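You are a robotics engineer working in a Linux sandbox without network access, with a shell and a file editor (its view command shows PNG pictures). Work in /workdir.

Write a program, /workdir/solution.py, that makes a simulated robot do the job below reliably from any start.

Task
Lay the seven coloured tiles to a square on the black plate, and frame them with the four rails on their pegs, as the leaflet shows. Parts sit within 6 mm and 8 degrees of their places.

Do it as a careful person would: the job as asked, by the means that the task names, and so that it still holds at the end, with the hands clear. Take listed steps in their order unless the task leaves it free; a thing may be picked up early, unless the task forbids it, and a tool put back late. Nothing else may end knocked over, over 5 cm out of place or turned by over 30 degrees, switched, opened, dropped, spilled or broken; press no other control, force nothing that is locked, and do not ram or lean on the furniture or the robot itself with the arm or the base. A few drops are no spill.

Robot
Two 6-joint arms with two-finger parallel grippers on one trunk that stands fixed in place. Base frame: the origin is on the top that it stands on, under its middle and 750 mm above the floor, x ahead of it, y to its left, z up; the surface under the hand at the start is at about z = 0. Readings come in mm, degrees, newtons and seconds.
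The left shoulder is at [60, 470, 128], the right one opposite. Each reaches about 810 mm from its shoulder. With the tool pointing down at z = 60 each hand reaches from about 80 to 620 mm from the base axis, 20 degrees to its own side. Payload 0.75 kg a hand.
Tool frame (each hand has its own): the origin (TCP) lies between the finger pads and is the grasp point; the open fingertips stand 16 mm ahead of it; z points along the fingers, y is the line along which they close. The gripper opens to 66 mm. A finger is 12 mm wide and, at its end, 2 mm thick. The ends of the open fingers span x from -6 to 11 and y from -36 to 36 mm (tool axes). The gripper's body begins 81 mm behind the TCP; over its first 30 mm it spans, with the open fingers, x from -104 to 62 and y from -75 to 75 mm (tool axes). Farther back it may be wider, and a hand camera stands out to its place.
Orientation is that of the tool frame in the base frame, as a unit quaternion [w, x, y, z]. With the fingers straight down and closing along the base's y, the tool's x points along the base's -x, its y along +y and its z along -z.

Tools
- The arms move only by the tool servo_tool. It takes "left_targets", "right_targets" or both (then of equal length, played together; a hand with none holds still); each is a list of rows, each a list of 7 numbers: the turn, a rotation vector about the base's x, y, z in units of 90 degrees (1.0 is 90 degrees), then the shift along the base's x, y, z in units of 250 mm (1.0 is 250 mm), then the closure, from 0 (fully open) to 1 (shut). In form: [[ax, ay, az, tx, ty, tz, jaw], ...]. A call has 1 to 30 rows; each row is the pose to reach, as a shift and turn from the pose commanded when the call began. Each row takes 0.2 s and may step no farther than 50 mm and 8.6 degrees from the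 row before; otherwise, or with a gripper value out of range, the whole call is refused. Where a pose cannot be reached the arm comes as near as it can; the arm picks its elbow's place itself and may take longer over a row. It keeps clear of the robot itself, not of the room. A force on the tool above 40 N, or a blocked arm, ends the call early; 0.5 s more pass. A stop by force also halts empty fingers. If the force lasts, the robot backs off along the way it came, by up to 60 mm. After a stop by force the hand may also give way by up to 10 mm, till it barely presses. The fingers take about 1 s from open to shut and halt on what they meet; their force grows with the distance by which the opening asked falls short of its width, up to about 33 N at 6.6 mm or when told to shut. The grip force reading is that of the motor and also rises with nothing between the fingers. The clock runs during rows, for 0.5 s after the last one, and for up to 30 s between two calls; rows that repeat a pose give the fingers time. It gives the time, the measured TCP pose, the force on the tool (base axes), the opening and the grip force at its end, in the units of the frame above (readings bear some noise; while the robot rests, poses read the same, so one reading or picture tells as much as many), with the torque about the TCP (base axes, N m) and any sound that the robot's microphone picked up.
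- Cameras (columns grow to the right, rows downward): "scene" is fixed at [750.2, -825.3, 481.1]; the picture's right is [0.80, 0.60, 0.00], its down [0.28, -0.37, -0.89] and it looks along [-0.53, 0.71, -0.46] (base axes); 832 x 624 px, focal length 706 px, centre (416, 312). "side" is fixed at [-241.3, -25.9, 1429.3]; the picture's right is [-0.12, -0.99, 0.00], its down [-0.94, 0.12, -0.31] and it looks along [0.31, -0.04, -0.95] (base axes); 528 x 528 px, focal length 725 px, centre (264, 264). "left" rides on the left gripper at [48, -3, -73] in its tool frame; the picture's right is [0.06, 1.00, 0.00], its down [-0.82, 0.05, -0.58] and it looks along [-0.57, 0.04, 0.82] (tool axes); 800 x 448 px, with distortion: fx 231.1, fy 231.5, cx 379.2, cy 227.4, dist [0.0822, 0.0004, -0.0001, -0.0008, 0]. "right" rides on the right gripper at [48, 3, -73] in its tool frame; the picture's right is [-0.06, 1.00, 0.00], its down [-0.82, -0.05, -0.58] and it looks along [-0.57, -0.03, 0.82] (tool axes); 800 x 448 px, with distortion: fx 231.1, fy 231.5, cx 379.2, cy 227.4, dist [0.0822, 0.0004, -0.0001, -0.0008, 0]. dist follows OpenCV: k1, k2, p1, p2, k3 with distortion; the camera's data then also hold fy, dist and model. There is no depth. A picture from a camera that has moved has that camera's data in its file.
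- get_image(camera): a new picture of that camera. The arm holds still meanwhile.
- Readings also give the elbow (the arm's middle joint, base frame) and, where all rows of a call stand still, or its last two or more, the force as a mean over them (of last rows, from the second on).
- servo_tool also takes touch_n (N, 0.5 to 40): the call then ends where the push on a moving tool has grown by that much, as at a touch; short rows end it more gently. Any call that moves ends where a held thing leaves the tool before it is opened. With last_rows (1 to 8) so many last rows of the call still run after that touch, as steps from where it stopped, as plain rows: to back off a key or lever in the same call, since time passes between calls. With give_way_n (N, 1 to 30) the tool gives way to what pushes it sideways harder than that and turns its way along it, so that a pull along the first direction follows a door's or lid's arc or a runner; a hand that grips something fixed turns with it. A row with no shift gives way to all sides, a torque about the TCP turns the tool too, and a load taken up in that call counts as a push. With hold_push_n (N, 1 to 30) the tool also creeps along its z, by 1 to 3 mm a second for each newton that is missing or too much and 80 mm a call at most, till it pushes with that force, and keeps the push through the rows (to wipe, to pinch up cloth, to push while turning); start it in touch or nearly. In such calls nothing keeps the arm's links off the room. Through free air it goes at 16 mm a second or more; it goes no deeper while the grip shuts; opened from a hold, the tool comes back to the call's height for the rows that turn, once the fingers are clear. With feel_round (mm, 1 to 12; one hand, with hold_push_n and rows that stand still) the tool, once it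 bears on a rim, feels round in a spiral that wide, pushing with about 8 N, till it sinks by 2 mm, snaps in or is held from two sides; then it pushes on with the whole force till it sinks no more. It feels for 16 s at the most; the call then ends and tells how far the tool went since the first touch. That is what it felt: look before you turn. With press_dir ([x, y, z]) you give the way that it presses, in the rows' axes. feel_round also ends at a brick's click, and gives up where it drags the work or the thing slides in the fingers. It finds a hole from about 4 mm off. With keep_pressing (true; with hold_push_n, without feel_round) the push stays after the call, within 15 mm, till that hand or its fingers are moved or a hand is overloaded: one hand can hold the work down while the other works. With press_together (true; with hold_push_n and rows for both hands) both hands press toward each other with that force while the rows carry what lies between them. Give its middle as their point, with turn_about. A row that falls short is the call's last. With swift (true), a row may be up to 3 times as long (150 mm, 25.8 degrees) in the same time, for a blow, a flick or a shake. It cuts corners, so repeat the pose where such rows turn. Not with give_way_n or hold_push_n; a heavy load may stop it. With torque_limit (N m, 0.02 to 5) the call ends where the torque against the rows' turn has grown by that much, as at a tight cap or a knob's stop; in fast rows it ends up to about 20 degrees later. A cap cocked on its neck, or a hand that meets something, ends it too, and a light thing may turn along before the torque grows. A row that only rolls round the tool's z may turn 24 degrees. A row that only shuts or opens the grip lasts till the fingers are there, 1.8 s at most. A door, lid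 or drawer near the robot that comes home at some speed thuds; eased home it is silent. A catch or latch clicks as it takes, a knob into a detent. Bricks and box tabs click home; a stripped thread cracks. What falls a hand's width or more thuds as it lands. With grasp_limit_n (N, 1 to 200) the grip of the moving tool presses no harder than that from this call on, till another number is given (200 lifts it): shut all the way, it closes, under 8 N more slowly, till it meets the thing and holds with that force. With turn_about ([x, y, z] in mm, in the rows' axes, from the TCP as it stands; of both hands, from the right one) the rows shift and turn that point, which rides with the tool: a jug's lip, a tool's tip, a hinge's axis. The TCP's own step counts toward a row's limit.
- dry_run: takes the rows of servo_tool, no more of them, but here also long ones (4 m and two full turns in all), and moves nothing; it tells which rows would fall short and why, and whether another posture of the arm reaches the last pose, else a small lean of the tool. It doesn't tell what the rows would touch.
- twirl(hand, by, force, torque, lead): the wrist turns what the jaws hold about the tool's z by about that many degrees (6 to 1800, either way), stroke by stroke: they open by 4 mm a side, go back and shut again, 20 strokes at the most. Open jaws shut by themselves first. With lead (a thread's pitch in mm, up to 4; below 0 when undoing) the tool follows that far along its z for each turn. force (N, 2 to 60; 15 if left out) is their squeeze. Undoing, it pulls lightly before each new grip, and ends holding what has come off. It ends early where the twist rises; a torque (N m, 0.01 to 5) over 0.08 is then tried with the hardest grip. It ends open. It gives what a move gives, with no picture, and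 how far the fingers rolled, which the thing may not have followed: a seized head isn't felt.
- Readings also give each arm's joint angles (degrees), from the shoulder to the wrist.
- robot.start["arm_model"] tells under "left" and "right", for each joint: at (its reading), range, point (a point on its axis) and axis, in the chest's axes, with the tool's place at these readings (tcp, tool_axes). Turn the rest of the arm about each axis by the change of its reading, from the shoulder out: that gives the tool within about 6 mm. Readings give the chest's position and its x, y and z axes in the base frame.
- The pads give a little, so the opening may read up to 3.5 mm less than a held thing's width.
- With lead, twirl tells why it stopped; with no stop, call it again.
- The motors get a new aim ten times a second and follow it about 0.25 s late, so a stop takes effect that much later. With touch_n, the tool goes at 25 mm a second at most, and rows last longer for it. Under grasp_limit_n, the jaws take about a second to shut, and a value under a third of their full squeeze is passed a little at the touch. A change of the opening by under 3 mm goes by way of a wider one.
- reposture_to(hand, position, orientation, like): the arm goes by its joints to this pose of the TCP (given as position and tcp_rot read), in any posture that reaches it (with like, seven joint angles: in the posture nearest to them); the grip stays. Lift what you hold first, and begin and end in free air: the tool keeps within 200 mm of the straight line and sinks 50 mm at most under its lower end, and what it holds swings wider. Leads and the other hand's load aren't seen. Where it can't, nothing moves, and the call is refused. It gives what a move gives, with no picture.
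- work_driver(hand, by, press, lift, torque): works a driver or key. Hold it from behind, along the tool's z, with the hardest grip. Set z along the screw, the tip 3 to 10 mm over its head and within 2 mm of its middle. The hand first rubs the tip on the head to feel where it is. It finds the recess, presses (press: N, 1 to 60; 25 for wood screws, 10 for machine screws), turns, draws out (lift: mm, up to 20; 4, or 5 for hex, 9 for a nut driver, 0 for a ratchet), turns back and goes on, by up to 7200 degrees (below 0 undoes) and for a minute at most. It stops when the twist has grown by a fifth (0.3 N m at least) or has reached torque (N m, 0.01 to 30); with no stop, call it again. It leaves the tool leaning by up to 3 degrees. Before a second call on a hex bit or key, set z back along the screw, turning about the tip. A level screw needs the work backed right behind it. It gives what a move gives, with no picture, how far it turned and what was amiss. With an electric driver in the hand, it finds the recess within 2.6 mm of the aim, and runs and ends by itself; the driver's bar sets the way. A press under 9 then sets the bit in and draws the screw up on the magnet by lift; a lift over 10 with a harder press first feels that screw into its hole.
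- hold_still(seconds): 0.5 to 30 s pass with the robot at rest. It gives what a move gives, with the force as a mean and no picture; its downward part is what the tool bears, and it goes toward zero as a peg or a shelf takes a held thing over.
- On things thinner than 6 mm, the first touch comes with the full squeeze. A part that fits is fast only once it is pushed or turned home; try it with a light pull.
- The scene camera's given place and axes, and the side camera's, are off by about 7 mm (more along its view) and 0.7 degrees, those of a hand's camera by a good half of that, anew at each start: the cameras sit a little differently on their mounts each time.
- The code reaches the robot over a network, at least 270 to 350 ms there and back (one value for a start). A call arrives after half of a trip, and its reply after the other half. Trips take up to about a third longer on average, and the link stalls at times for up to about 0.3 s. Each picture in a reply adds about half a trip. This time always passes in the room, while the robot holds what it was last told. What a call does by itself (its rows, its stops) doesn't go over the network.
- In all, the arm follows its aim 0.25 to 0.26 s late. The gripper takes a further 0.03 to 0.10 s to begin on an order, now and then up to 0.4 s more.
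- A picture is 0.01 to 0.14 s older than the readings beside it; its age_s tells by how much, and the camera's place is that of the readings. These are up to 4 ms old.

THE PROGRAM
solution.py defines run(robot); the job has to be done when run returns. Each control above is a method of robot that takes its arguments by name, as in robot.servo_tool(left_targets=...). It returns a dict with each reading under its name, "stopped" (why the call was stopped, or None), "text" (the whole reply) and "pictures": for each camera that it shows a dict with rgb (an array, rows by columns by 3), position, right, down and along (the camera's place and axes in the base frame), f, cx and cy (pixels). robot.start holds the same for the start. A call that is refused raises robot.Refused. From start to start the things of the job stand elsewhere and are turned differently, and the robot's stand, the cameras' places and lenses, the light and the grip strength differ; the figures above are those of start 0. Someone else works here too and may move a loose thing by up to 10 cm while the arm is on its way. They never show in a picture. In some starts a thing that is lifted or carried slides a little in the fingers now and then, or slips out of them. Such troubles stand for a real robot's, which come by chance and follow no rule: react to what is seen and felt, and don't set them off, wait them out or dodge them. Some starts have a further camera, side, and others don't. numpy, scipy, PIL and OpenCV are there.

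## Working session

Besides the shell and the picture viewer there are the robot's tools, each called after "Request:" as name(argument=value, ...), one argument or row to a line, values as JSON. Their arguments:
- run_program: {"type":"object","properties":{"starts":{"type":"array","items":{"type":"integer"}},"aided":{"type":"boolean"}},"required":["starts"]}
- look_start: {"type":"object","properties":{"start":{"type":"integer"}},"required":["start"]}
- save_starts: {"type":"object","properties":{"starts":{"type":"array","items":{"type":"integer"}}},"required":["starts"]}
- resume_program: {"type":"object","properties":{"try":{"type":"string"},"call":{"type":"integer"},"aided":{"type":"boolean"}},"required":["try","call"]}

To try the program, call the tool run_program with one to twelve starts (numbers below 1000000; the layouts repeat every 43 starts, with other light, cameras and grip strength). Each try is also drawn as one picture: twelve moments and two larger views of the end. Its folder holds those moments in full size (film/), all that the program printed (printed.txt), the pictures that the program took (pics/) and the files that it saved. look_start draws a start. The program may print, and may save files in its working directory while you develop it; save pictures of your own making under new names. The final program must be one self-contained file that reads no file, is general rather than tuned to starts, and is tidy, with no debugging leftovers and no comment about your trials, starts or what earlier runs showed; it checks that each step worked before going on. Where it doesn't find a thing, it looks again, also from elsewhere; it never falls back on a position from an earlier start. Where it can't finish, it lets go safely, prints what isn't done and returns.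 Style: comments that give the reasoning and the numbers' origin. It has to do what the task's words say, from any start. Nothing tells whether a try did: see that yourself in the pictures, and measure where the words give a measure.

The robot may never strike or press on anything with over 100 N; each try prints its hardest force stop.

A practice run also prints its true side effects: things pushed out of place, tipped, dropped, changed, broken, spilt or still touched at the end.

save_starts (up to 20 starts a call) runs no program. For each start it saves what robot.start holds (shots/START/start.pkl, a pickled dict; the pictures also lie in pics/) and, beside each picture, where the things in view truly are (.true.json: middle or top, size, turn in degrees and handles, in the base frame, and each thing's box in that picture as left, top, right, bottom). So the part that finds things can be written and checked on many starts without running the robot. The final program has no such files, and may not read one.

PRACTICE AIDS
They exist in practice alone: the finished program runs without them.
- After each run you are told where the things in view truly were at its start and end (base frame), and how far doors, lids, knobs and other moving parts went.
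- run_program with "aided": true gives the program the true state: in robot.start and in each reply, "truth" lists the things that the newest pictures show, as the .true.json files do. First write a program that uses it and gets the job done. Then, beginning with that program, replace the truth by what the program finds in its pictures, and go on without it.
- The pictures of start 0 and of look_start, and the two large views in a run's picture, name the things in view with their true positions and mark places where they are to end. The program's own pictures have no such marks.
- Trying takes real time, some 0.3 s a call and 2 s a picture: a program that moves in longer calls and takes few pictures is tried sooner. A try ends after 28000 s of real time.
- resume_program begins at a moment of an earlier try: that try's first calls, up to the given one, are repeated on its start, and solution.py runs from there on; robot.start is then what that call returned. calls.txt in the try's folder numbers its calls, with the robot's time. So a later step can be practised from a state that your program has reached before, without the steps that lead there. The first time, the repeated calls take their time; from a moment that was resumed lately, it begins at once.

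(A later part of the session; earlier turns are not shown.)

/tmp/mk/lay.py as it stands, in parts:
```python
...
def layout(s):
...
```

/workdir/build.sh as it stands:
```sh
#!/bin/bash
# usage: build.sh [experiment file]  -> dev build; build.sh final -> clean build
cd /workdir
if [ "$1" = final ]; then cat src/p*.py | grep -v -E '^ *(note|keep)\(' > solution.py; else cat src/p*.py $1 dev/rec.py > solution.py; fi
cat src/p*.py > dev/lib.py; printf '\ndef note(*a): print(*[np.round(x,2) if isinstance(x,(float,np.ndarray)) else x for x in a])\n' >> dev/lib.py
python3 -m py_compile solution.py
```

```bash
cd /workdir && (python3 dev/rp.py -v 025_start{15,18} > /tmp/a.txt 2>&1 & python3 dev/rp.py -v 025_start23 > /tmp/b.txt 2>&1; wait); cat /tmp/a.txt /tmp/b.txt | grep "rail" | cut -c1-170; for s in 15 18 23; do grep -c "spot rail" runs/025_start$s/notes.txt; python3 - <<EOF
from lay import *
EOF
done 2>/dev/null; python3 - <<'EOF'
import sys; sys.path.insert(0,'dev')
from lay import *
for s in (15,18,23):
    th,P,rails=layout(s);print(s,[(x['centre'],x['yaw'],x['tilt']) for x in th['frame rail']],th['rail board'][0]['centre'])
EOF
```

```text
  measure rail [ 362.42 -264.2    10.99] 88.39 tilt 0.08 0.77 0.35 [0.51 0.34 0.36 0.45 0.77 0.3 ]
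spot rail 0.79 0.79 [ 362.41 -264.21   16.99] 0.08
  measure rail [ 412.33 -265.32   10.61] 88.21 tilt 0.06 0.68 0.3 [0.46 0.45 0.42 0.44 0.68 0.59]
spot rail 0.74 0.89 [ 412.33 -265.33   16.61] 0.06
  measure rail [ 512.1  -318.34    7.49] -1.16 tilt 8.54 0.89 0.4 [0.82 0.53 0.83 0.46 0.28 0.28]
spot rail 0.72 0.64 [ 512.76 -317.74   13.42] 8.54
  measure rail [ 95.49 -36.06   0.89] 76.05 tilt 0.01 0.5 0.46 [0.21 0.04 0.11 0.08 0.5  0.3 ]
  measure rail [ 95.49 -36.06   0.89] 76.05 tilt 0.01 0.5 0.46 [0.21 0.04 0.11 0.08 0.5  0.3 ]
025_start15  17s  [ 3.3  -2.12]  yellow d7 z4 tilt0  rail d5 z13 tilt9  rail MISSING  | true rail tilts  [0, 0, 0, 6]
  measure rail [ 360.02 -196.81    9.81] 89.03 tilt 0.02 0.93 0.35 [0.63 0.47 0.41 0.42 0.93 0.93]
spot rail 0.92 0.86 [ 360.02 -196.81   15.81] 0.02
  measure rail [ 409.12 -198.24   10.53] 88.78 tilt 0.07 0.86 0.44 [0.57 0.37 0.07 0.22 0.86 0.86]
spot rail 0.79 0.93 [ 409.12 -198.24   16.53] 0.07
  measure rail [381.85 -88.48   1.09] -0.04 tilt 0.04 0.5 0.27 [0.32 0.45 0.15 0.33 0.5  0.4 ]
  measure rail [ 478.38 -296.49   10.96] 124.44 tilt 8.7 0.88 0.5 [ 0.82  0.31  0.63  0.48  0.06 -0.01]
spot rail 0.63 0.81 [ 478.43 -297.39   16.89] 8.7
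  measure rail [381.85 -88.48   1.09] -0.04 tilt 0.04 0.5 0.27 [0.32 0.45 0.15 0.33 0.5  0.4 ]
  measure rail [381.85 -88.48   1.09] -0.04 tilt 0.04 0.5 0.27 [0.32 0.45 0.15 0.33 0.5  0.4 ]
025_start18  18s  [-2.13  5.48]  rail d3 z17 tilt9  rail MISSING  | true rail tilts  [90, 0, 0, 9]
  measure rail [ 238.36 -310.25    9.45] 3.05 tilt 89.94 0.66 0.56 [0.35 0.18 0.12 0.24 0.5  0.54]
spot rail 0.84 0.73 [ 238.68 -316.25    9.45] 89.94
  measure rail [ 421.57 -300.74   12.03] 15.46 tilt 16.17 0.92 0.36 [0.77 0.83 0.42 0.31 0.09 0.09]
spot rail 0.81 0.81 [ 421.43 -302.41   17.79] 16.17
  measure rail [ 495.8  -215.96    0.03] -2.08 tilt 7.17 0.46 0.57 [0.4  0.32 0.25 0.22 0.05 0.04]
  measure rail [ 200.91 -135.16    0.67] 27.06 tilt 0.16 0.55 0.29 [0.4  0.33 0.22 0.18 0.54 0.55]
spot rail 0.55 0.49 [ 200.89 -135.17    6.67] 0.16
  measure rail [ 495.8  -215.96    0.03] -2.08 tilt 7.17 0.46 0.57 [0.4  0.32 0.25 0.22 0.05 0.04]
  measure rail [ 495.8  -215.96    0.03] -2.08 tilt 7.17 0.46 0.57 [0.4  0.32 0.25 0.22 0.05 0.04]
025_start23  18s  [-6.93  3.49]  rail d5 z9 tilt90  rail d6 z18 tilt16  rail MISSING  | true rail tilts  [0, 21, 8, 0]
4
14
10
15 [([93.0, -36.0, 6.0], 77.0, 0), ([362.0, -262.0, 16.0], -91.0, 0), ([412.0, -263.0, 16.0], -91.0, 0), ([514.0, -314.0, 13.0], -1.0, 6)] [387.0, -262.0, 5.0]
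18 [([383.0, -91.0, 9.0], 178.0, 90), ([359.0, -203.0, 16.0], -91.0, 0), ([409.0, -204.0, 16.0], -91.0, 0), ([478.0, -303.0, 16.0], -55.0, 9)] [384.0, -204.0, 5.0]
23 [([241.0, -322.0, 6.0], -178.0, 0), ([423.0, -308.0, 15.0], -166.0, 21), ([492.0, -224.0, 16.0], -2.0, 8), ([207.0, -139.0, 6.0], 28.0, 0)] [390.0, -210.0, 5.0]
```

```bash
cd /workdir && ./build.sh dev/x5.py
```

```text
(no output)
```

Request:
run_program(
  starts=[132,136,142,147,150,152,130,131,134,148,153,163],
)

```text
start 132: the program ran to its end; ended at 1481 s after 657 calls; force stops 0; side effects: none; picture: runs/030_start132/film.png
truly, at the start (base frame, mm): frame rail middle [278.0, -239.0, 16.0], turned -100.0 degrees; frame rail middle [137.0, -206.0, 6.0], turned -176.0 degrees; frame rail middle [365.0, -210.0, 16.0], turned -90.0 degrees; frame rail middle [415.0, -210.0, 16.0], turned -90.0 degrees; large triangle tile middle [133.0, 273.0, 3.0], turned -59.0 degrees; large triangle tile middle [283.0, 300.0, 3.0], turned -25.0 degrees; small triangle tile middle [121.0, 0.0, 6.0], turned 127.0 degrees; small triangle tile middle [170.0, 257.0, 8.0], turned 31.0 degrees; parallelogram tile middle [155.0, -260.0, 3.0], turned -98.0 degrees; medium triangle tile middle [308.0, 177.0, 3.0], turned -94.0 degrees; square tile middle [89.0, 22.0, 3.0], turned -66.0 degrees; frame plate middle [280.0, 25.0, 11.0], turned -90.0 degrees; tangram leaflet middle [545.0, 10.0, 133.0], turned -90.0 degrees; rail board middle [340.0, -210.0, 5.0], turned -90.0 degrees; colour reader middle [250.0, -425.0, 14.0], turned -90.0 degrees; colour reader switch middle [285.0, -467.0, 33.0], turned to -12.0 degrees (shut -12.0, open 12.0)
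truly, at the end (base frame, mm): frame rail middle [354.0, 34.0, 20.0], turned -90.0 degrees; frame rail middle [271.0, 98.0, 20.0], turned 0.0 degrees; frame rail middle [289.0, -49.0, 20.0], turned -180.0 degrees; frame rail middle [207.0, 16.0, 20.0], turned -90.0 degrees; large triangle tile middle [341.0, 21.0, 17.0], turned -141.0 degrees; large triangle tile middle [279.0, -36.0, 17.0], turned 129.0 degrees; small triangle tile middle [315.0, 85.0, 17.0], turned -141.0 degrees; small triangle tile middle [251.0, 26.0, 17.0], turned -141.0 degrees; parallelogram tile middle [234.0, 8.0, 17.0], turned -6.0 degrees; medium triangle tile middle [237.0, 71.0, 17.0], turned 129.0 degrees; square tile middle [281.0, 56.0, 17.0], turned -45.0 degrees; colour reader switch middle [285.0, -467.0, 33.0], turned to -12.0 degrees (shut -12.0, open 12.0); read button middle [216.0, -467.0, 34.0], slid to -0.0 (shut 0.0, open 3.0); colour reader middle [250.0, -425.0, 14.0], turned -90.0 degrees; wooden cube middle [365.0, 425.0, 15.0], turned -78.0 degrees; tangram tray middle [225.0, 475.0, 5.0], turned -90.0 degrees
truly, parts that move: colour reader switch turns from -12 (shut) to 12 (open) degrees: -12 at the start, -12 to -12 on the way, -12 at the end; read button slides from 0 (shut) to 3 (open) mm: -0 at the start, -0 to -0 on the way, -0 at the end; turntable switch turns from -12 (shut) to 12 (open) degrees: -12 at the start, -12 to -12 on the way, -12 at the end; timer start button slides from 0 (shut) to 3 (open) mm: -0 at the start, -0 to -0 on the way, -0 at the end
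Looking again, since a rail is no longer where it was.
Looking again, since seen from close by, the yellow tile needs another grasp.
Looking again, since the fingers did not close on the yellow tile.
The square is laid and framed.

start 136: the program ran to its end; ended at 4248 s after 1827 calls; force stops 0; side effects: none; picture: runs/030_start136/film.png
truly, at the start (base frame, mm): frame rail middle [315.0, -160.0, 16.0], turned -90.0 degrees; frame rail middle [365.0, -160.0, 16.0], turned -90.0 degrees; frame rail middle [535.0, -242.0, 6.0], turned 78.0 degrees; frame rail middle [454.0, -196.0, 16.0], turned -107.0 degrees; large triangle tile middle [141.0, 334.0, 3.0], turned 59.0 degrees; large triangle tile middle [378.0, 362.0, 3.0], turned -120.0 degrees; small triangle tile middle [136.0, 86.0, 3.0], turned -23.0 degrees; small triangle tile middle [603.0, 335.0, 3.0], turned -15.0 degrees; parallelogram tile middle [181.0, -198.0, 3.0], turned 17.0 degrees; medium triangle tile middle [322.0, 238.0, 3.0], turned -82.0 degrees; square tile middle [222.0, 222.0, 3.0], turned -3.0 degrees; frame plate middle [330.0, 75.0, 11.0], turned -90.0 degrees; rail board middle [390.0, -160.0, 5.0], turned -90.0 degrees; tangram leaflet middle [595.0, 60.0, 133.0], turned -90.0 degrees; colour reader middle [300.0, -375.0, 14.0], turned -90.0 degrees; colour reader switch middle [335.0, -417.0, 33.0], turned to -12.0 degrees (shut -12.0, open 12.0)
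truly, at the end (base frame, mm): frame rail middle [404.0, 84.0, 20.0], turned -90.0 degrees; frame rail middle [339.0, 1.0, 20.0], turned 180.0 degrees; frame rail middle [314.0, 131.0, 26.0], turned 6.0 degrees; frame rail middle [454.0, -196.0, 16.0], turned -107.0 degrees; large triangle tile middle [391.0, 70.0, 17.0], turned -141.0 degrees; large triangle tile middle [328.0, 14.0, 17.0], turned 129.0 degrees; small triangle tile middle [364.0, 134.0, 17.0], turned -141.0 degrees; small triangle tile middle [301.0, 75.0, 17.0], turned -142.0 degrees; parallelogram tile middle [283.0, 57.0, 17.0], turned -7.0 degrees; medium triangle tile middle [287.0, 120.0, 17.0], turned 128.0 degrees; square tile middle [331.0, 104.0, 17.0], turned 45.0 degrees; read button middle [266.0, -417.0, 34.0], slid to -0.0 (shut 0.0, open 3.0); colour reader switch middle [335.0, -417.0, 33.0], turned to -12.0 degrees (shut -12.0, open 12.0); colour reader middle [300.0, -375.0, 14.0], turned -90.0 degrees; timer start button middle [230.0, -539.0, 28.0], slid to -0.0 (shut 0.0, open 3.0); tangram tray middle [275.0, 525.0, 5.0], turned -90.0 degrees
truly, parts that move: colour reader switch turns from -12 (shut) to 12 (open) degrees: -12 at the start, -12 to -12 on the way, -12 at the end; read button slides from 0 (shut) to 3 (open) mm: -0 at the start, -0 to -0 on the way, -0 at the end; timer start button slides from 0 (shut) to 3 (open) mm: -0 at the start, -0 to -0 on the way, -0 at the end; timer reset button slides from 0 (shut) to 3 (open) mm: -0 at the start, -0 to -0 on the way, -0 at the end; turntable plate turns from 0 (shut) to 360 (open) degrees: -0 at the start, -0 to -0 on the way, -0 at the end; turntable switch turns from -12 (shut) to 12 (open) degrees: -12 at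 the start, -12 to -12 on the way, -12 at the end
Looking again, since the left hand was stopped on its way down: stopped in row 12 (left hand): the held thing left the tool; the commanded pose is now the measured one.
Looking again, since the yellow tile slipped out of the fingers.
Looking again, since the fingers did not close on the yellow tile.
Looking again, since the yellow tile is no longer where it was.
Looking again, since the left hand was stopped on its way down: stopped in row 12 (left hand): the held thing left the tool; the commanded pose is now the measured one.
Looking again, since the green tile slipped out of the fingers.
Looking again, since the left hand was stopped on its way down: stopped in row 10 (left hand): the held thing left the tool; the commanded pose is now the measured one.
Looking again, since a rail slipped out of the fingers.
Looking again, since the yellow tile and the purple tile left the proper place.
Looking again, since the yellow tile is nowhere to be seen.
Looking again, since the yellow tile is nowhere to be seen.
Looking again, since the yellow tile is nowhere to be seen.
Looking again, since the yellow tile is nowhere to be seen.
Looking again, since the yellow tile is nowhere to be seen.
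Looking again, since the yellow tile is nowhere to be seen.
Not in place: the yellow tile, the purple tile, a rail, a rail.

start 142: the program ran to its end; ended at 1908 s after 858 calls; force stops 0; side effects: none; picture: runs/030_start142/film.png
truly, at the start (base frame, mm): frame rail middle [124.0, -225.0, 6.0], turned -104.0 degrees; frame rail middle [315.0, -310.0, 16.0], turned -90.0 degrees; frame rail middle [366.0, -420.0, 10.0], turned -176.0 degrees; frame rail middle [415.0, -310.0, 16.0], turned -90.0 degrees; large triangle tile middle [153.0, 200.0, 3.0], turned 39.0 degrees; large triangle tile middle [418.0, 217.0, 3.0], turned 152.0 degrees; small triangle tile middle [100.0, 32.0, 3.0], turned -66.0 degrees; small triangle tile middle [186.0, 114.0, 3.0], turned -26.0 degrees; parallelogram tile middle [141.0, -355.0, 3.0], turned -65.0 degrees; medium triangle tile middle [299.0, 94.0, 3.0], turned -91.0 degrees; square tile middle [276.0, 171.0, 3.0], turned -42.0 degrees; posting box lid middle [372.0, 605.0, 84.0], turned to -0.0 degrees (shut 0.0, open 105.0); wooden cube middle [420.0, 485.0, 15.0], turned -102.0 degrees; wooden cube middle [345.0, 465.0, 15.0], turned -55.0 degrees; wooden cube middle [450.0, 415.0, 15.0], turned -85.0 degrees; wooden cube middle [375.0, 395.0, 15.0], turned -110.0 degrees
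truly, at the end (base frame, mm): frame rail middle [354.0, -66.0, 20.0], turned -90.0 degrees; frame rail middle [290.0, -148.0, 20.0], turned 180.0 degrees; frame rail middle [366.0, -420.0, 10.0], turned -176.0 degrees; frame rail middle [272.0, -1.0, 20.0], turned 0.0 degrees; large triangle tile middle [341.0, -79.0, 17.0], turned -141.0 degrees; large triangle tile middle [279.0, -136.0, 17.0], turned 129.0 degrees; small triangle tile middle [315.0, -15.0, 17.0], turned -141.0 degrees; small triangle tile middle [252.0, -75.0, 17.0], turned -142.0 degrees; parallelogram tile middle [234.0, -93.0, 17.0], turned 172.0 degrees; medium triangle tile middle [237.0, -29.0, 17.0], turned 129.0 degrees; square tile middle [281.0, -44.0, 17.0], turned 135.0 degrees; wooden cube middle [345.0, 465.0, 15.0], turned -55.0 degrees; colour reader middle [250.0, -525.0, 14.0], turned -90.0 degrees; colour reader switch middle [285.0, -567.0, 33.0], turned to -12.0 degrees (shut -12.0, open 12.0); tangram tray middle [225.0, 375.0, 5.0], turned -90.0 degrees; wooden cube middle [375.0, 395.0, 15.0], turned -110.0 degrees
truly, parts that move: posting box lid turns from 0 (shut) to 105 (open) degrees: -0 at the start, -0 to -0 on the way, -0 at the end; colour reader switch turns from -12 (shut) to 12 (open) degrees: -12 at the start, -12 to -12 on the way, -12 at the end; read button slides from 0 (shut) to 3 (open) mm: -0 at the start, -0 to -0 on the way, -0 at the end; turntable switch turns from -12 (shut) to 12 (open) degrees: -12 at the start, -12 to -12 on the way, -12 at the end; turntable plate turns from 0 (shut) to 360 (open) degrees: -0 at the start, -0 to -0 on the way, -0 at the end
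Looking again, since the right hand was stopped on its way down: stopped in row 6 (right hand): the held thing left the tool; the commanded pose is now the measured one.
Looking again, since the pink tile slipped out of the fingers.
Looking again, since the yellow tile left the proper place.
Looking again, since the right hand does not come down where it should.
Looking again, since the left hand does not come down where it should.
Looking again, since seen from close by, the yellow tile needs another grasp.
Looking again, since seen from close by, the yellow tile needs another grasp.
Looking again, since seen from close by, the yellow tile needs another grasp.
Looking again, since the right hand was stopped on its way down: stopped in row 8 (right hand): the held thing left the tool; the commanded pose is now the measured one.
Looking again, since the red tile slipped out of the fingers.
Looking again, since seen from close by, a rail needs another grasp.
Looking again, since a rail is no longer where it was.
Looking again, since seen from close by, a rail needs another grasp.
Looking again, since a rail is no longer where it was.
Looking again, since seen from close by, a rail needs another grasp.
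Looking again, since a rail is no longer where it was.
Looking again, since seen from close by, a rail needs another grasp.
Looking again, since a rail is no longer where it was.
Looking again, since seen from close by, a rail needs another grasp.
Looking again, since a rail is no longer where it was.
Looking again, since seen from close by, a rail needs another grasp.
Not in place: a rail.

start 147: the program ran to its end; ended at 1591 s after 694 calls; force stops 0; side effects: none; picture: runs/030_start147/film.png
truly, at the start (base frame, mm): frame rail middle [383.0, -91.0, 9.0], turned 178.0 degrees; frame rail middle [359.0, -203.0, 16.0], turned -91.0 degrees; frame rail middle [409.0, -204.0, 16.0], turned -91.0 degrees; frame rail middle [478.0, -303.0, 16.0], turned -55.0 degrees; large triangle tile middle [199.0, 306.0, 3.0], turned 47.0 degrees; large triangle tile middle [524.0, 337.0, 3.0], turned -135.0 degrees; small triangle tile middle [123.0, -183.0, 3.0], turned 57.0 degrees; small triangle tile middle [207.0, 176.0, 3.0], turned 35.0 degrees; parallelogram tile middle [213.0, -279.0, 3.0], turned -106.0 degrees; medium triangle tile middle [337.0, 187.0, 3.0], turned -86.0 degrees; square tile middle [79.0, 137.0, 3.0], turned 56.0 degrees; rail board middle [384.0, -204.0, 5.0], turned -91.0 degrees; frame plate middle [330.0, 25.0, 11.0], turned -90.0 degrees; colour reader middle [300.0, -425.0, 14.0], turned -90.0 degrees; colour reader switch middle [335.0, -467.0, 33.0], turned to -12.0 degrees (shut -12.0, open 12.0); read button middle [266.0, -467.0, 34.0], slid to -0.0 (shut 0.0, open 3.0)
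truly, at the end (base frame, mm): frame rail middle [383.0, -91.0, 9.0], turned 178.0 degrees; frame rail middle [404.0, 34.0, 20.0], turned -90.0 degrees; frame rail middle [339.0, -48.0, 20.0], turned -180.0 degrees; frame rail middle [321.0, 98.0, 20.0], turned 0.0 degrees; large triangle tile middle [391.0, 21.0, 17.0], turned -141.0 degrees; large triangle tile middle [329.0, -36.0, 17.0], turned 129.0 degrees; small triangle tile middle [364.0, 86.0, 17.0], turned -142.0 degrees; small triangle tile middle [303.0, 25.0, 17.0], turned -141.0 degrees; parallelogram tile middle [285.0, 8.0, 17.0], turned 174.0 degrees; medium triangle tile middle [287.0, 72.0, 17.0], turned 129.0 degrees; square tile middle [331.0, 57.0, 17.0], turned 134.0 degrees; read button middle [266.0, -467.0, 34.0], slid to -0.0 (shut 0.0, open 3.0); colour reader switch middle [335.0, -467.0, 33.0], turned to -12.0 degrees (shut -12.0, open 12.0); colour reader middle [300.0, -425.0, 14.0], turned -90.0 degrees; tangram tray middle [275.0, 475.0, 5.0], turned -90.0 degrees; wooden cube middle [415.0, 425.0, 15.0], turned -78.0 degrees
truly, parts that move: colour reader switch turns from -12 (shut) to 12 (open) degrees: -12 at the start, -12 to -12 on the way, -12 at the end; read button slides from 0 (shut) to 3 (open) mm: -0 at the start, -0 to -0 on the way, -0 at the end; timer start button slides from 0 (shut) to 3 (open) mm: -0 at the start, -0 to -0 on the way, -0 at the end; turntable switch turns from -12 (shut) to 12 (open) degrees: -12 at the start, -12 to -12 on the way, -12 at the end; turntable plate turns from 0 (shut) to 360 (open) degrees: -0 at the start, -0 to -0 on the way, -0 at the end
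Looking again, since a rail is no longer where it was.
Looking again, since a rail is no longer where it was.
Looking again, since a rail is no longer where it was.
Looking again, since a rail is no longer where it was.
Looking again, since a rail is no longer where it was.
Looking again, since a rail is no longer where it was.
Not in place: a rail.

start 150: the program ran to its end; ended at 1002 s after 628 calls; force stops 0; side effects: none; picture: runs/030_start150/film.png
truly, at the start (base frame, mm): frame rail middle [275.0, -113.0, 14.0], turned -3.0 degrees; frame rail middle [149.0, 52.0, 6.0], turned -99.0 degrees; frame rail middle [395.0, -98.0, 16.0], turned -79.0 degrees; frame rail middle [473.0, -197.0, 16.0], turned -70.0 degrees; large triangle tile middle [215.0, 417.0, 3.0], turned -119.0 degrees; large triangle tile middle [425.0, 407.0, 3.0], turned 140.0 degrees; small triangle tile middle [207.0, -183.0, 3.0], turned -19.0 degrees; small triangle tile middle [230.0, 284.0, 3.0], turned 33.0 degrees; parallelogram tile middle [109.0, -145.0, 3.0], turned 32.0 degrees; medium triangle tile middle [343.0, 281.0, 3.0], turned -87.0 degrees; square tile middle [166.0, 196.0, 3.0], turned -73.0 degrees; rail board middle [390.0, -110.0, 5.0], turned -90.0 degrees; frame plate middle [330.0, 125.0, 11.0], turned -90.0 degrees; colour reader middle [300.0, -325.0, 14.0], turned -90.0 degrees; colour reader switch middle [335.0, -367.0, 33.0], turned to -12.0 degrees (shut -12.0, open 12.0); read button middle [266.0, -367.0, 34.0], slid to -0.0 (shut 0.0, open 3.0)
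truly, at the end (base frame, mm): frame rail middle [275.0, -113.0, 14.0], turned -3.0 degrees; frame rail middle [404.0, 134.0, 20.0], turned -90.0 degrees; frame rail middle [339.0, 51.0, 20.0], turned 180.0 degrees; frame rail middle [473.0, -197.0, 16.0], turned -70.0 degrees; large triangle tile middle [213.0, 453.0, 3.0], turned -115.0 degrees; large triangle tile middle [425.0, 407.0, 3.0], turned 140.0 degrees; small triangle tile middle [207.0, -183.0, 3.0], turned -19.0 degrees; small triangle tile middle [230.0, 284.0, 3.0], turned 33.0 degrees; parallelogram tile middle [109.0, -145.0, 3.0], turned 32.0 degrees; medium triangle tile middle [343.0, 281.0, 3.0], turned -87.0 degrees; square tile middle [166.0, 196.0, 3.0], turned -73.0 degrees; read button middle [266.0, -367.0, 34.0], slid to -0.0 (shut 0.0, open 3.0); timer start button middle [230.0, -489.0, 28.0], slid to -0.0 (shut 0.0, open 3.0); colour reader switch middle [335.0, -367.0, 33.0], turned to -12.0 degrees (shut -12.0, open 12.0); puzzle timer middle [245.0, -510.0, 11.0], turned -90.0 degrees; colour reader middle [300.0, -325.0, 14.0], turned -90.0 degrees
truly, parts that move: colour reader switch turns from -12 (shut) to 12 (open) degrees: -12 at the start, -12 to -12 on the way, -12 at the end; read button slides from 0 (shut) to 3 (open) mm: -0 at the start, -0 to -0 on the way, -0 at the end; timer start button slides from 0 (shut) to 3 (open) mm: -0 at the start, -0 to -0 on the way, -0 at the end; timer reset button slides from 0 (shut) to 3 (open) mm: -0 at the start, -0 to -0 on the way, -0 at the end; turntable switch turns from -12 (shut) to 12 (open) degrees: -12 at the start, -12 to -12 on the way, -12 at the end
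Looking again, since a rail is no longer where it was.
Looking again, since the fingers did not close on the pink tile.
Looking again, since the fingers did not close on the pink tile.
Looking again, since the left hand does not come down where it should.
Looking again, since the left hand does not come down where it should.
Looking again, since no hand can take the pink tile.
Looking again, since no hand can take the pink tile.
Looking again, since no hand can take the pink tile.
Looking again, since no hand can take the pink tile.
Looking again, since no hand can take the pink tile.
Looking again, since no hand can take the pink tile.
Not in place: the pink tile, the blue tile, the yellow tile, the orange tile, the red tile, the purple tile, the green tile, a rail, a rail.

start 152: the program ran to its end; ended at 3639 s after 1502 calls; force stops 0; side effects: none; picture: runs/030_start152/film.png
truly, at the start (base frame, mm): frame rail middle [241.0, -322.0, 6.0], turned -178.0 degrees; frame rail middle [423.0, -308.0, 15.0], turned -166.0 degrees; frame rail middle [492.0, -224.0, 16.0], turned -2.0 degrees; frame rail middle [207.0, -139.0, 6.0], turned 28.0 degrees; large triangle tile middle [173.0, 255.0, 3.0], turned -17.0 degrees; large triangle tile middle [426.0, 319.0, 3.0], turned -95.0 degrees; small triangle tile middle [125.0, -262.0, 5.0], turned 64.0 degrees; small triangle tile middle [109.0, 130.0, 3.0], turned 178.0 degrees; parallelogram tile middle [196.0, -261.0, 3.0], turned -95.0 degrees; medium triangle tile middle [369.0, 198.0, 3.0], turned -112.0 degrees; square tile middle [136.0, -38.0, 3.0], turned -55.0 degrees; frame plate middle [330.0, 25.0, 11.0], turned -90.0 degrees; rail board middle [390.0, -210.0, 5.0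], turned -90.0 degrees; tangram leaflet middle [595.0, 10.0, 133.0], turned -90.0 degrees; colour reader middle [300.0, -425.0, 14.0], turned -90.0 degrees; read button middle [266.0, -467.0, 34.0], slid to -0.0 (shut 0.0, open 3.0)
truly, at the end (base frame, mm): frame rail middle [339.0, -49.0, 20.0], turned 180.0 degrees; frame rail middle [423.0, -308.0, 15.0], turned -166.0 degrees; frame rail middle [492.0, -224.0, 16.0], turned -2.0 degrees; frame rail middle [404.0, 34.0, 20.0], turned 90.0 degrees; large triangle tile middle [391.0, 21.0, 17.0], turned -141.0 degrees; large triangle tile middle [329.0, -36.0, 17.0], turned 129.0 degrees; small triangle tile middle [363.0, 88.0, 17.0], turned -141.0 degrees; small triangle tile middle [300.0, 27.0, 17.0], turned -143.0 degrees; parallelogram tile middle [308.0, 12.0, 22.0], turned 8.0 degrees; medium triangle tile middle [369.0, 198.0, 3.0], turned -112.0 degrees; square tile middle [136.0, -38.0, 3.0], turned -55.0 degrees; read button middle [266.0, -467.0, 34.0], slid to -0.0 (shut 0.0, open 3.0); colour reader switch middle [335.0, -467.0, 33.0], turned to -12.0 degrees (shut -12.0, open 12.0); colour reader middle [300.0, -425.0, 14.0], turned -90.0 degrees; tangram tray middle [275.0, 475.0, 5.0], turned -90.0 degrees; timer start button middle [230.0, -589.0, 28.0], slid to -0.0 (shut 0.0, open 3.0)
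truly, parts that move: read button slides from 0 (shut) to 3 (open) mm: -0 at the start, -0 to -0 on the way, -0 at the end; colour reader switch turns from -12 (shut) to 12 (open) degrees: -12 at the start, -12 to -12 on the way, -12 at the end; timer start button slides from 0 (shut) to 3 (open) mm: -0 at the start, -0 to -0 on the way, -0 at the end; turntable switch turns from -12 (shut) to 12 (open) degrees: -12 at the start, -12 to -12 on the way, -12 at the end; turntable plate turns from 0 (shut) to 360 (open) degrees: -0 at the start, -0 to -0 on the way, -0 at the end
Looking again, since the right hand was stopped on its way down: stopped in row 8 (right hand): the held thing left the tool; the commanded pose is now the measured one.
Looking again, since the red tile slipped out of the fingers.
Looking again, since the orange tile left the proper place.
Looking again, since the orange tile is nowhere to be seen.
Looking again, since the orange tile is nowhere to be seen.
Looking again, since the orange tile is nowhere to be seen.
Looking again, since the orange tile is nowhere to be seen.
Looking again, since the orange tile is nowhere to be seen.
Looking again, since the orange tile is nowhere to be seen.
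Not in place: the orange tile, the red tile, the purple tile, the green tile, a rail, a rail.

start 130: the program ran to its end; ended at 1360 s after 620 calls; force stops 0; side effects: none; picture: runs/030_start130/film.png
truly, at the start (base frame, mm): frame rail middle [304.0, -274.0, 16.0], turned -96.0 degrees; frame rail middle [355.0, -305.0, 16.0], turned -87.0 degrees; frame rail middle [403.0, -285.0, 16.0], turned -96.0 degrees; frame rail middle [453.0, -290.0, 16.0], turned -96.0 degrees; large triangle tile middle [118.0, 268.0, 3.0], turned 31.0 degrees; large triangle tile middle [444.0, 279.0, 3.0], turned -102.0 degrees; small triangle tile middle [179.0, -371.0, 3.0], turned -9.0 degrees; small triangle tile middle [320.0, 206.0, 3.0], turned 136.0 degrees; parallelogram tile middle [214.0, -201.0, 3.0], turned 6.0 degrees; medium triangle tile middle [360.0, 124.0, 3.0], turned -89.0 degrees; square tile middle [107.0, -12.0, 3.0], turned -28.0 degrees; wooden cube middle [425.0, 445.0, 15.0], turned -110.0 degrees; wooden cube middle [395.0, 515.0, 15.0], turned -55.0 degrees; posting box lid middle [422.0, 655.0, 84.0], turned to -0.0 degrees (shut 0.0, open 105.0); wooden cube middle [415.0, 375.0, 15.0], turned -78.0 degrees; wooden cube middle [470.0, 535.0, 15.0], turned -102.0 degrees
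truly, at the end (base frame, mm): frame rail middle [404.0, -16.0, 20.0], turned -90.0 degrees; frame rail middle [339.0, -98.0, 20.0], turned 0.0 degrees; frame rail middle [321.0, 49.0, 20.0], turned 180.0 degrees; frame rail middle [257.0, -34.0, 20.0], turned 90.0 degrees; large triangle tile middle [391.0, -29.0, 17.0], turned -141.0 degrees; large triangle tile middle [329.0, -86.0, 17.0], turned 129.0 degrees; small triangle tile middle [365.0, 36.0, 17.0], turned -141.0 degrees; small triangle tile middle [302.0, -24.0, 17.0], turned -142.0 degrees; parallelogram tile middle [284.0, -42.0, 17.0], turned -8.0 degrees; medium triangle tile middle [287.0, 21.0, 17.0], turned 129.0 degrees; square tile middle [332.0, 6.0, 17.0], turned -45.0 degrees; read button middle [266.0, -517.0, 34.0], slid to -0.0 (shut 0.0, open 3.0); colour reader middle [300.0, -475.0, 14.0], turned -90.0 degrees; colour reader switch middle [335.0, -517.0, 33.0], turned to -12.0 degrees (shut -12.0, open 12.0); tangram tray middle [275.0, 425.0, 5.0], turned -90.0 degrees; wooden cube middle [395.0, 515.0, 15.0], turned -55.0 degrees
truly, parts that move: posting box lid turns from 0 (shut) to 105 (open) degrees: -0 at the start, -0 to -0 on the way, -0 at the end; read button slides from 0 (shut) to 3 (open) mm: -0 at the start, -0 to -0 on the way, -0 at the end; colour reader switch turns from -12 (shut) to 12 (open) degrees: -12 at the start, -12 to -12 on the way, -12 at the end; turntable switch turns from -12 (shut) to 12 (open) degrees: -12 at the start, -12 to -12 on the way, -12 at the end; turntable plate turns from 0 (shut) to 360 (open) degrees: -0 at the start, -0 to -0 on the way, -0 at the end
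The square is laid and framed.

start 131: the program ran to its end; ended at 3512 s after 1461 calls; force stops 0; side effects: none; picture: runs/030_start131/film.png
truly, at the start (base frame, mm): frame rail middle [338.0, -318.0, 6.0], turned 1.0 degrees; frame rail middle [365.0, -206.0, 16.0], turned -90.0 degrees; frame rail middle [422.0, -215.0, 16.0], turned -84.0 degrees; frame rail middle [504.0, -291.0, 10.0], turned 69.0 degrees; large triangle tile middle [219.0, 315.0, 3.0], turned -96.0 degrees; large triangle tile middle [384.0, 303.0, 3.0], turned -87.0 degrees; small triangle tile middle [146.0, -19.0, 3.0], turned -132.0 degrees; small triangle tile middle [256.0, 217.0, 8.0], turned 71.0 degrees; parallelogram tile middle [187.0, -149.0, 3.0], turned 169.0 degrees; medium triangle tile middle [153.0, 100.0, 3.0], turned 42.0 degrees; square tile middle [253.0, 218.0, 3.0], turned -29.0 degrees; frame plate middle [330.0, 25.0, 11.0], turned -90.0 degrees; rail board middle [390.0, -206.0, 5.0], turned -90.0 degrees; tangram leaflet middle [595.0, 10.0, 133.0], turned -90.0 degrees; colour reader middle [300.0, -425.0, 14.0], turned -90.0 degrees; colour reader switch middle [335.0, -467.0, 33.0], turned to -12.0 degrees (shut -12.0, open 12.0)
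truly, at the end (base frame, mm): frame rail middle [338.0, -318.0, 6.0], turned 1.0 degrees; frame rail middle [404.0, 33.0, 20.0], turned -90.0 degrees; frame rail middle [340.0, -49.0, 20.0], turned 180.0 degrees; frame rail middle [504.0, -291.0, 10.0], turned 69.0 degrees; large triangle tile middle [391.0, 20.0, 17.0], turned -141.0 degrees; large triangle tile middle [329.0, -36.0, 17.0], turned 129.0 degrees; small triangle tile middle [363.0, 88.0, 17.0], turned -141.0 degrees; small triangle tile middle [264.0, 182.0, 2.0], turned 55.0 degrees; parallelogram tile middle [187.0, -149.0, 3.0], turned 169.0 degrees; medium triangle tile middle [153.0, 100.0, 3.0], turned 42.0 degrees; square tile middle [253.0, 218.0, 3.0], turned -29.0 degrees; read button middle [266.0, -467.0, 34.0], slid to -0.0 (shut 0.0, open 3.0); colour reader switch middle [335.0, -467.0, 33.0], turned to -12.0 degrees (shut -12.0, open 12.0); colour reader middle [300.0, -425.0, 14.0], turned -90.0 degrees; tangram tray middle [275.0, 475.0, 5.0], turned -90.0 degrees; timer start button middle [230.0, -589.0, 28.0], slid to -0.0 (shut 0.0, open 3.0)
truly, parts that move: colour reader switch turns from -12 (shut) to 12 (open) degrees: -12 at the start, -12 to -12 on the way, -12 at the end; read button slides from 0 (shut) to 3 (open) mm: -0 at the start, -0 to -0 on the way, -0 at the end; timer start button slides from 0 (shut) to 3 (open) mm: -0 at the start, -0 to -0 on the way, -0 at the end; turntable switch turns from -12 (shut) to 12 (open) degrees: -12 at the start, -12 to -12 on the way, -12 at the end; turntable plate turns from 0 (shut) to 360 (open) degrees: -0 at the start, -0 to -0 on the way, -0 at the end
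Looking again, since the blue tile slipped out of the fingers.
Looking again, since the orange tile slipped out of the fingers.
Looking again, since the orange tile is nowhere to be seen.
Looking again, since the orange tile is nowhere to be seen.
Looking again, since the orange tile is nowhere to be seen.
Looking again, since the orange tile is nowhere to be seen.
Looking again, since the orange tile is nowhere to be seen.
Looking again, since the orange tile is nowhere to be seen.
Not in place: the orange tile, the red tile, the purple tile, the green tile, a rail, a rail.

start 134: the program ran to its end; ended at 1225 s after 566 calls; force stops 0; side effects: none; picture: runs/030_start134/film.png
truly, at the start (base frame, mm): frame rail middle [89.0, -243.0, 6.0], turned -71.0 degrees; frame rail middle [300.0, -289.0, 16.0], turned 116.0 degrees; frame rail middle [415.0, -310.0, 16.0], turned -90.0 degrees; frame rail middle [520.0, -343.0, 13.0], turned -13.0 degrees; large triangle tile middle [292.0, 169.0, 3.0], turned 143.0 degrees; large triangle tile middle [427.0, 208.0, 3.0], turned -93.0 degrees; small triangle tile middle [94.0, -42.0, 3.0], turned -35.0 degrees; small triangle tile middle [167.0, 60.0, 3.0], turned 100.0 degrees; parallelogram tile middle [185.0, -298.0, 3.0], turned -13.0 degrees; medium triangle tile middle [422.0, 89.0, 3.0], turned 95.0 degrees; square tile middle [258.0, 97.0, 3.0], turned -27.0 degrees; posting box lid middle [422.0, 605.0, 84.0], turned to -0.0 degrees (shut 0.0, open 105.0); wooden cube middle [395.0, 465.0, 15.0], turned -55.0 degrees; wooden cube middle [470.0, 485.0, 15.0], turned -102.0 degrees; wooden cube middle [425.0, 395.0, 15.0], turned -110.0 degrees; posting box middle [430.0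, 605.0, 40.0], turned -90.0 degrees
truly, at the end (base frame, mm): frame rail middle [321.0, -1.0, 20.0], turned 0.0 degrees; frame rail middle [404.0, -66.0, 20.0], turned -90.0 degrees; frame rail middle [339.0, -148.0, 20.0], turned 0.0 degrees; frame rail middle [520.0, -343.0, 13.0], turned -13.0 degrees; large triangle tile middle [391.0, -79.0, 17.0], turned -141.0 degrees; large triangle tile middle [328.0, -136.0, 17.0], turned 129.0 degrees; small triangle tile middle [365.0, -14.0, 17.0], turned -141.0 degrees; small triangle tile middle [302.0, -74.0, 17.0], turned -141.0 degrees; parallelogram tile middle [284.0, -91.0, 17.0], turned -6.0 degrees; medium triangle tile middle [288.0, -29.0, 17.0], turned 129.0 degrees; square tile middle [332.0, -44.0, 17.0], turned -45.0 degrees; turntable plate middle [555.0, -570.0, 40.0], turned to -0.0 degrees (shut 0.0, open 360.0); display turntable middle [536.0, -570.0, 17.0], turned -90.0 degrees; turntable switch middle [449.0, -570.0, 27.0], turned to -12.0 degrees (shut -12.0, open 12.0); rail board middle [390.0, -310.0, 5.0], turned -90.0 degrees; colour reader switch middle [335.0, -567.0, 33.0], turned to -12.0 degrees (shut -12.0, open 12.0)
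truly, parts that move: posting box lid turns from 0 (shut) to 105 (open) degrees: -0 at the start, -0 to -0 on the way, -0 at the end; read button slides from 0 (shut) to 3 (open) mm: -0 at the start, -0 to -0 on the way, -0 at the end; colour reader switch turns from -12 (shut) to 12 (open) degrees: -12 at the start, -12 to -12 on the way, -12 at the end; turntable switch turns from -12 (shut) to 12 (open) degrees: -12 at the start, -12 to -12 on the way, -12 at the end; turntable plate turns from 0 (shut) to 360 (open) degrees: -0 at the start, -0 to -0 on the way, -0 at the end
Looking again, since no clear way for the left hand.
CRASH on.py", line 1795, in relocate
    if cost > limit and self.draw_out(part, cost + 2):
                        ~~~~~~~~~~~~~^^^^^^^^^^^^^^^^
  File "solution.py", line 1819, in draw_out
    fork = next(T for T in forks if finger_room(moved(T, centre), (FORK, FORK), [part]) > FORK_PLAY)
StopIteration

start 148: the program ran to its end; ended at 1788 s after 795 calls; force stops 0; side effects: none; picture: runs/030_start148/film.png
truly, at the start (base frame, mm): frame rail middle [334.0, -131.0, 16.0], turned -119.0 degrees; frame rail middle [177.0, -114.0, 9.0], turned -46.0 degrees; frame rail middle [408.0, -177.0, 16.0], turned -88.0 degrees; frame rail middle [458.0, -175.0, 16.0], turned -88.0 degrees; large triangle tile middle [109.0, 327.0, 3.0], turned -80.0 degrees; large triangle tile middle [482.0, 377.0, 3.0], turned 82.0 degrees; small triangle tile middle [158.0, 127.0, 3.0], turned -45.0 degrees; small triangle tile middle [258.0, 309.0, 3.0], turned -58.0 degrees; parallelogram tile middle [167.0, -227.0, 3.0], turned -115.0 degrees; medium triangle tile middle [385.0, 279.0, 3.0], turned 179.0 degrees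; square tile middle [226.0, -110.0, 3.0], turned -87.0 degrees; frame plate middle [330.0, 75.0, 11.0], turned -90.0 degrees; rail board middle [383.0, -178.0, 5.0], turned -88.0 degrees; tangram leaflet middle [595.0, 60.0, 133.0], turned -90.0 degrees; colour reader middle [300.0, -375.0, 14.0], turned -90.0 degrees; read button middle [266.0, -417.0, 34.0], slid to -0.0 (shut 0.0, open 3.0)
truly, at the end (base frame, mm): frame rail middle [339.0, 1.0, 20.0], turned 180.0 degrees; frame rail middle [322.0, 148.0, 20.0], turned 180.0 degrees; frame rail middle [404.0, 84.0, 20.0], turned 90.0 degrees; frame rail middle [257.0, 66.0, 20.0], turned 90.0 degrees; large triangle tile middle [391.0, 71.0, 17.0], turned -141.0 degrees; large triangle tile middle [329.0, 14.0, 17.0], turned 129.0 degrees; small triangle tile middle [363.0, 134.0, 17.0], turned -141.0 degrees; small triangle tile middle [300.0, 73.0, 17.0], turned -141.0 degrees; parallelogram tile middle [283.0, 58.0, 17.0], turned 174.0 degrees; medium triangle tile middle [287.0, 121.0, 17.0], turned 128.0 degrees; square tile middle [330.0, 104.0, 17.0], turned -136.0 degrees; read button middle [266.0, -417.0, 34.0], slid to -0.0 (shut 0.0, open 3.0); colour reader switch middle [335.0, -417.0, 33.0], turned to -12.0 degrees (shut -12.0, open 12.0); colour reader middle [300.0, -375.0, 14.0], turned -90.0 degrees; timer start button middle [230.0, -539.0, 28.0], slid to -0.0 (shut 0.0, open 3.0); tangram tray middle [275.0, 525.0, 5.0], turned -90.0 degrees
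truly, parts that move: read button slides from 0 (shut) to 3 (open) mm: -0 at the start, -0 to -0 on the way, -0 at the end; colour reader switch turns from -12 (shut) to 12 (open) degrees: -12 at the start, -12 to -12 on the way, -12 at the end; timer start button slides from 0 (shut) to 3 (open) mm: -0 at the start, -0 to -0 on the way, -0 at the end; timer reset button slides from 0 (shut) to 3 (open) mm: -0 at the start, -0 to -0 on the way, -0 at the end; turntable switch turns from -12 (shut) to 12 (open) degrees: -12 at the start, -12 to -12 on the way, -12 at the end; turntable plate turns from 0 (shut) to 360 (open) degrees: -0 at the start, -0 to -0 on the way, -0 at the end
Looking again, since the yellow tile left the proper place.
The square is laid and framed.

start 153: the program ran to its end; ended at 1216 s after 581 calls; force stops 0; side effects: none; picture: runs/030_start153/film.png
truly, at the start (base frame, mm): frame rail middle [177.0, -50.0, 6.0], turned -95.0 degrees; frame rail middle [356.0, -147.0, 16.0], turned -104.0 degrees; frame rail middle [316.0, -263.0, 9.0], turned -5.0 degrees; frame rail middle [416.0, -158.0, 16.0], turned -95.0 degrees; large triangle tile middle [135.0, 285.0, 3.0], turned -51.0 degrees; large triangle tile middle [437.0, 392.0, 3.0], turned 86.0 degrees; small triangle tile middle [159.0, 102.0, 3.0], turned -158.0 degrees; small triangle tile middle [429.0, 244.0, 3.0], turned 135.0 degrees; parallelogram tile middle [169.0, -248.0, 3.0], turned 170.0 degrees; medium triangle tile middle [280.0, 277.0, 3.0], turned 68.0 degrees; square tile middle [278.0, 363.0, 3.0], turned 141.0 degrees; frame plate middle [330.0, 75.0, 11.0], turned -90.0 degrees; rail board middle [341.0, -151.0, 5.0],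 turned -95.0 degrees; wooden cube middle [415.0, 475.0, 15.0], turned -78.0 degrees; tangram leaflet middle [595.0, 55.0, 133.0], turned -91.0 degrees; wooden cube middle [490.0, 490.0, 15.0], turned -40.0 degrees
truly, at the end (base frame, mm): frame rail middle [404.0, 84.0, 20.0], turned -90.0 degrees; frame rail middle [339.0, 1.0, 20.0], turned 180.0 degrees; frame rail middle [316.0, -263.0, 9.0], turned -5.0 degrees; frame rail middle [416.0, -158.0, 16.0], turned -95.0 degrees; large triangle tile middle [391.0, 71.0, 17.0], turned -141.0 degrees; large triangle tile middle [329.0, 14.0, 17.0], turned 129.0 degrees; small triangle tile middle [363.0, 139.0, 17.0], turned -141.0 degrees; small triangle tile middle [295.0, 75.0, 17.0], turned -140.0 degrees; parallelogram tile middle [269.0, 75.0, 17.0], turned 174.0 degrees; medium triangle tile middle [280.0, 277.0, 3.0], turned 68.0 degrees; square tile middle [278.0, 363.0, 3.0], turned 141.0 degrees; read button middle [266.0, -417.0, 34.0], slid to -0.0 (shut 0.0, open 3.0); colour reader switch middle [335.0, -417.0, 33.0], turned to -12.0 degrees (shut -12.0, open 12.0); colour reader middle [300.0, -375.0, 14.0], turned -90.0 degrees; timer start button middle [230.0, -539.0, 28.0], slid to -0.0 (shut 0.0, open 3.0); tangram tray middle [275.0, 525.0, 5.0], turned -90.0 degrees
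truly, parts that move: read button slides from 0 (shut) to 3 (open) mm: -0 at the start, -0 to -0 on the way, -0 at the end; colour reader switch turns from -12 (shut) to 12 (open) degrees: -12 at the start, -12 to -12 on the way, -12 at the end; turntable switch turns from -12 (shut) to 12 (open) degrees: -12 at the start, -12 to -12 on the way, -12 at the end; timer start button slides from 0 (shut) to 3 (open) mm: -0 at the start, -0 to -0 on the way, -0 at the end
Looking again, since the red tile left the proper place.
Looking again, since the red tile left the proper place.
Looking again, since the red tile left the proper place.
Looking again, since the red tile left the proper place.
Looking again, since the red tile left the proper place.
Looking again, since the red tile left the proper place.
Not in place: the red tile, the purple tile, the green tile, a rail, a rail.

start 163: the program ran to its end; ended at 1645 s after 776 calls; force stops 0; side effects: none; picture: runs/030_start163/film.png
truly, at the start (base frame, mm): frame rail middle [405.0, -220.0, 16.0], turned -91.0 degrees; frame rail middle [78.0, -188.0, 6.0], turned -73.0 degrees; frame rail middle [360.0, -303.0, 16.0], turned -79.0 degrees; frame rail middle [588.0, -319.0, 6.0], turned -47.0 degrees; large triangle tile middle [218.0, 243.0, 3.0], turned 156.0 degrees; large triangle tile middle [381.0, 181.0, 3.0], turned 59.0 degrees; small triangle tile middle [174.0, -327.0, 3.0], turned -178.0 degrees; small triangle tile middle [207.0, 169.0, 3.0], turned -144.0 degrees; parallelogram tile middle [221.0, -256.0, 3.0], turned -87.0 degrees; medium triangle tile middle [551.0, 245.0, 3.0], turned 68.0 degrees; square tile middle [122.0, 103.0, 3.0], turned 126.0 degrees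; wooden cube middle [425.0, 445.0, 15.0], turned -110.0 degrees; wooden cube middle [395.0, 515.0, 15.0], turned -55.0 degrees; colour reader switch middle [335.0, -517.0, 33.0], turned to -12.0 degrees (shut -12.0, open 12.0); colour reader middle [300.0, -475.0, 14.0], turned -90.0 degrees; wooden cube middle [415.0, 375.0, 15.0], turned -78.0 degrees
truly, at the end (base frame, mm): frame rail middle [339.0, -99.0, 20.0], turned 180.0 degrees; frame rail middle [404.0, -16.0, 20.0], turned -90.0 degrees; frame rail middle [321.0, 48.0, 20.0], turned 180.0 degrees; frame rail middle [257.0, -34.0, 20.0], turned 90.0 degrees; large triangle tile middle [391.0, -29.0, 17.0], turned -141.0 degrees; large triangle tile middle [328.0, -86.0, 17.0], turned 129.0 degrees; small triangle tile middle [364.0, 34.0, 17.0], turned -141.0 degrees; small triangle tile middle [301.0, -25.0, 17.0], turned -141.0 degrees; parallelogram tile middle [283.0, -42.0, 17.0], turned -6.0 degrees; medium triangle tile middle [287.0, 21.0, 17.0], turned 129.0 degrees; square tile middle [331.0, 4.0, 17.0], turned 45.0 degrees; read button middle [266.0, -517.0, 34.0], slid to -0.0 (shut 0.0, open 3.0); colour reader middle [300.0, -475.0, 14.0], turned -90.0 degrees; colour reader switch middle [335.0, -517.0, 33.0], turned to -12.0 degrees (shut -12.0, open 12.0); tangram tray middle [275.0, 425.0, 5.0], turned -90.0 degrees; wooden cube middle [395.0, 515.0, 15.0], turned -55.0 degrees
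truly, parts that move: colour reader switch turns from -12 (shut) to 12 (open) degrees: -12 at the start, -12 to -12 on the way, -12 at the end; read button slides from 0 (shut) to 3 (open) mm: -0 at the start, -0 to -0 on the way, -0 at the end; turntable switch turns from -12 (shut) to 12 (open) degrees: -12 at the start, -12 to -12 on the way, -12 at the end; timer start button slides from 0 (shut) to 3 (open) mm: -0 at the start, -0 to -0 on the way, -0 at the end; posting box lid turns from 0 (shut) to 105 (open) degrees: -0 at the start, -0 to -0 on the way, -0 at the end; turntable plate turns from 0 (shut) to 360 (open) degrees: -0 at the start, -0 to -0 on the way, -0 at the end
Looking again, since the blue tile slipped out of the fingers.
The square is laid and framed.
```

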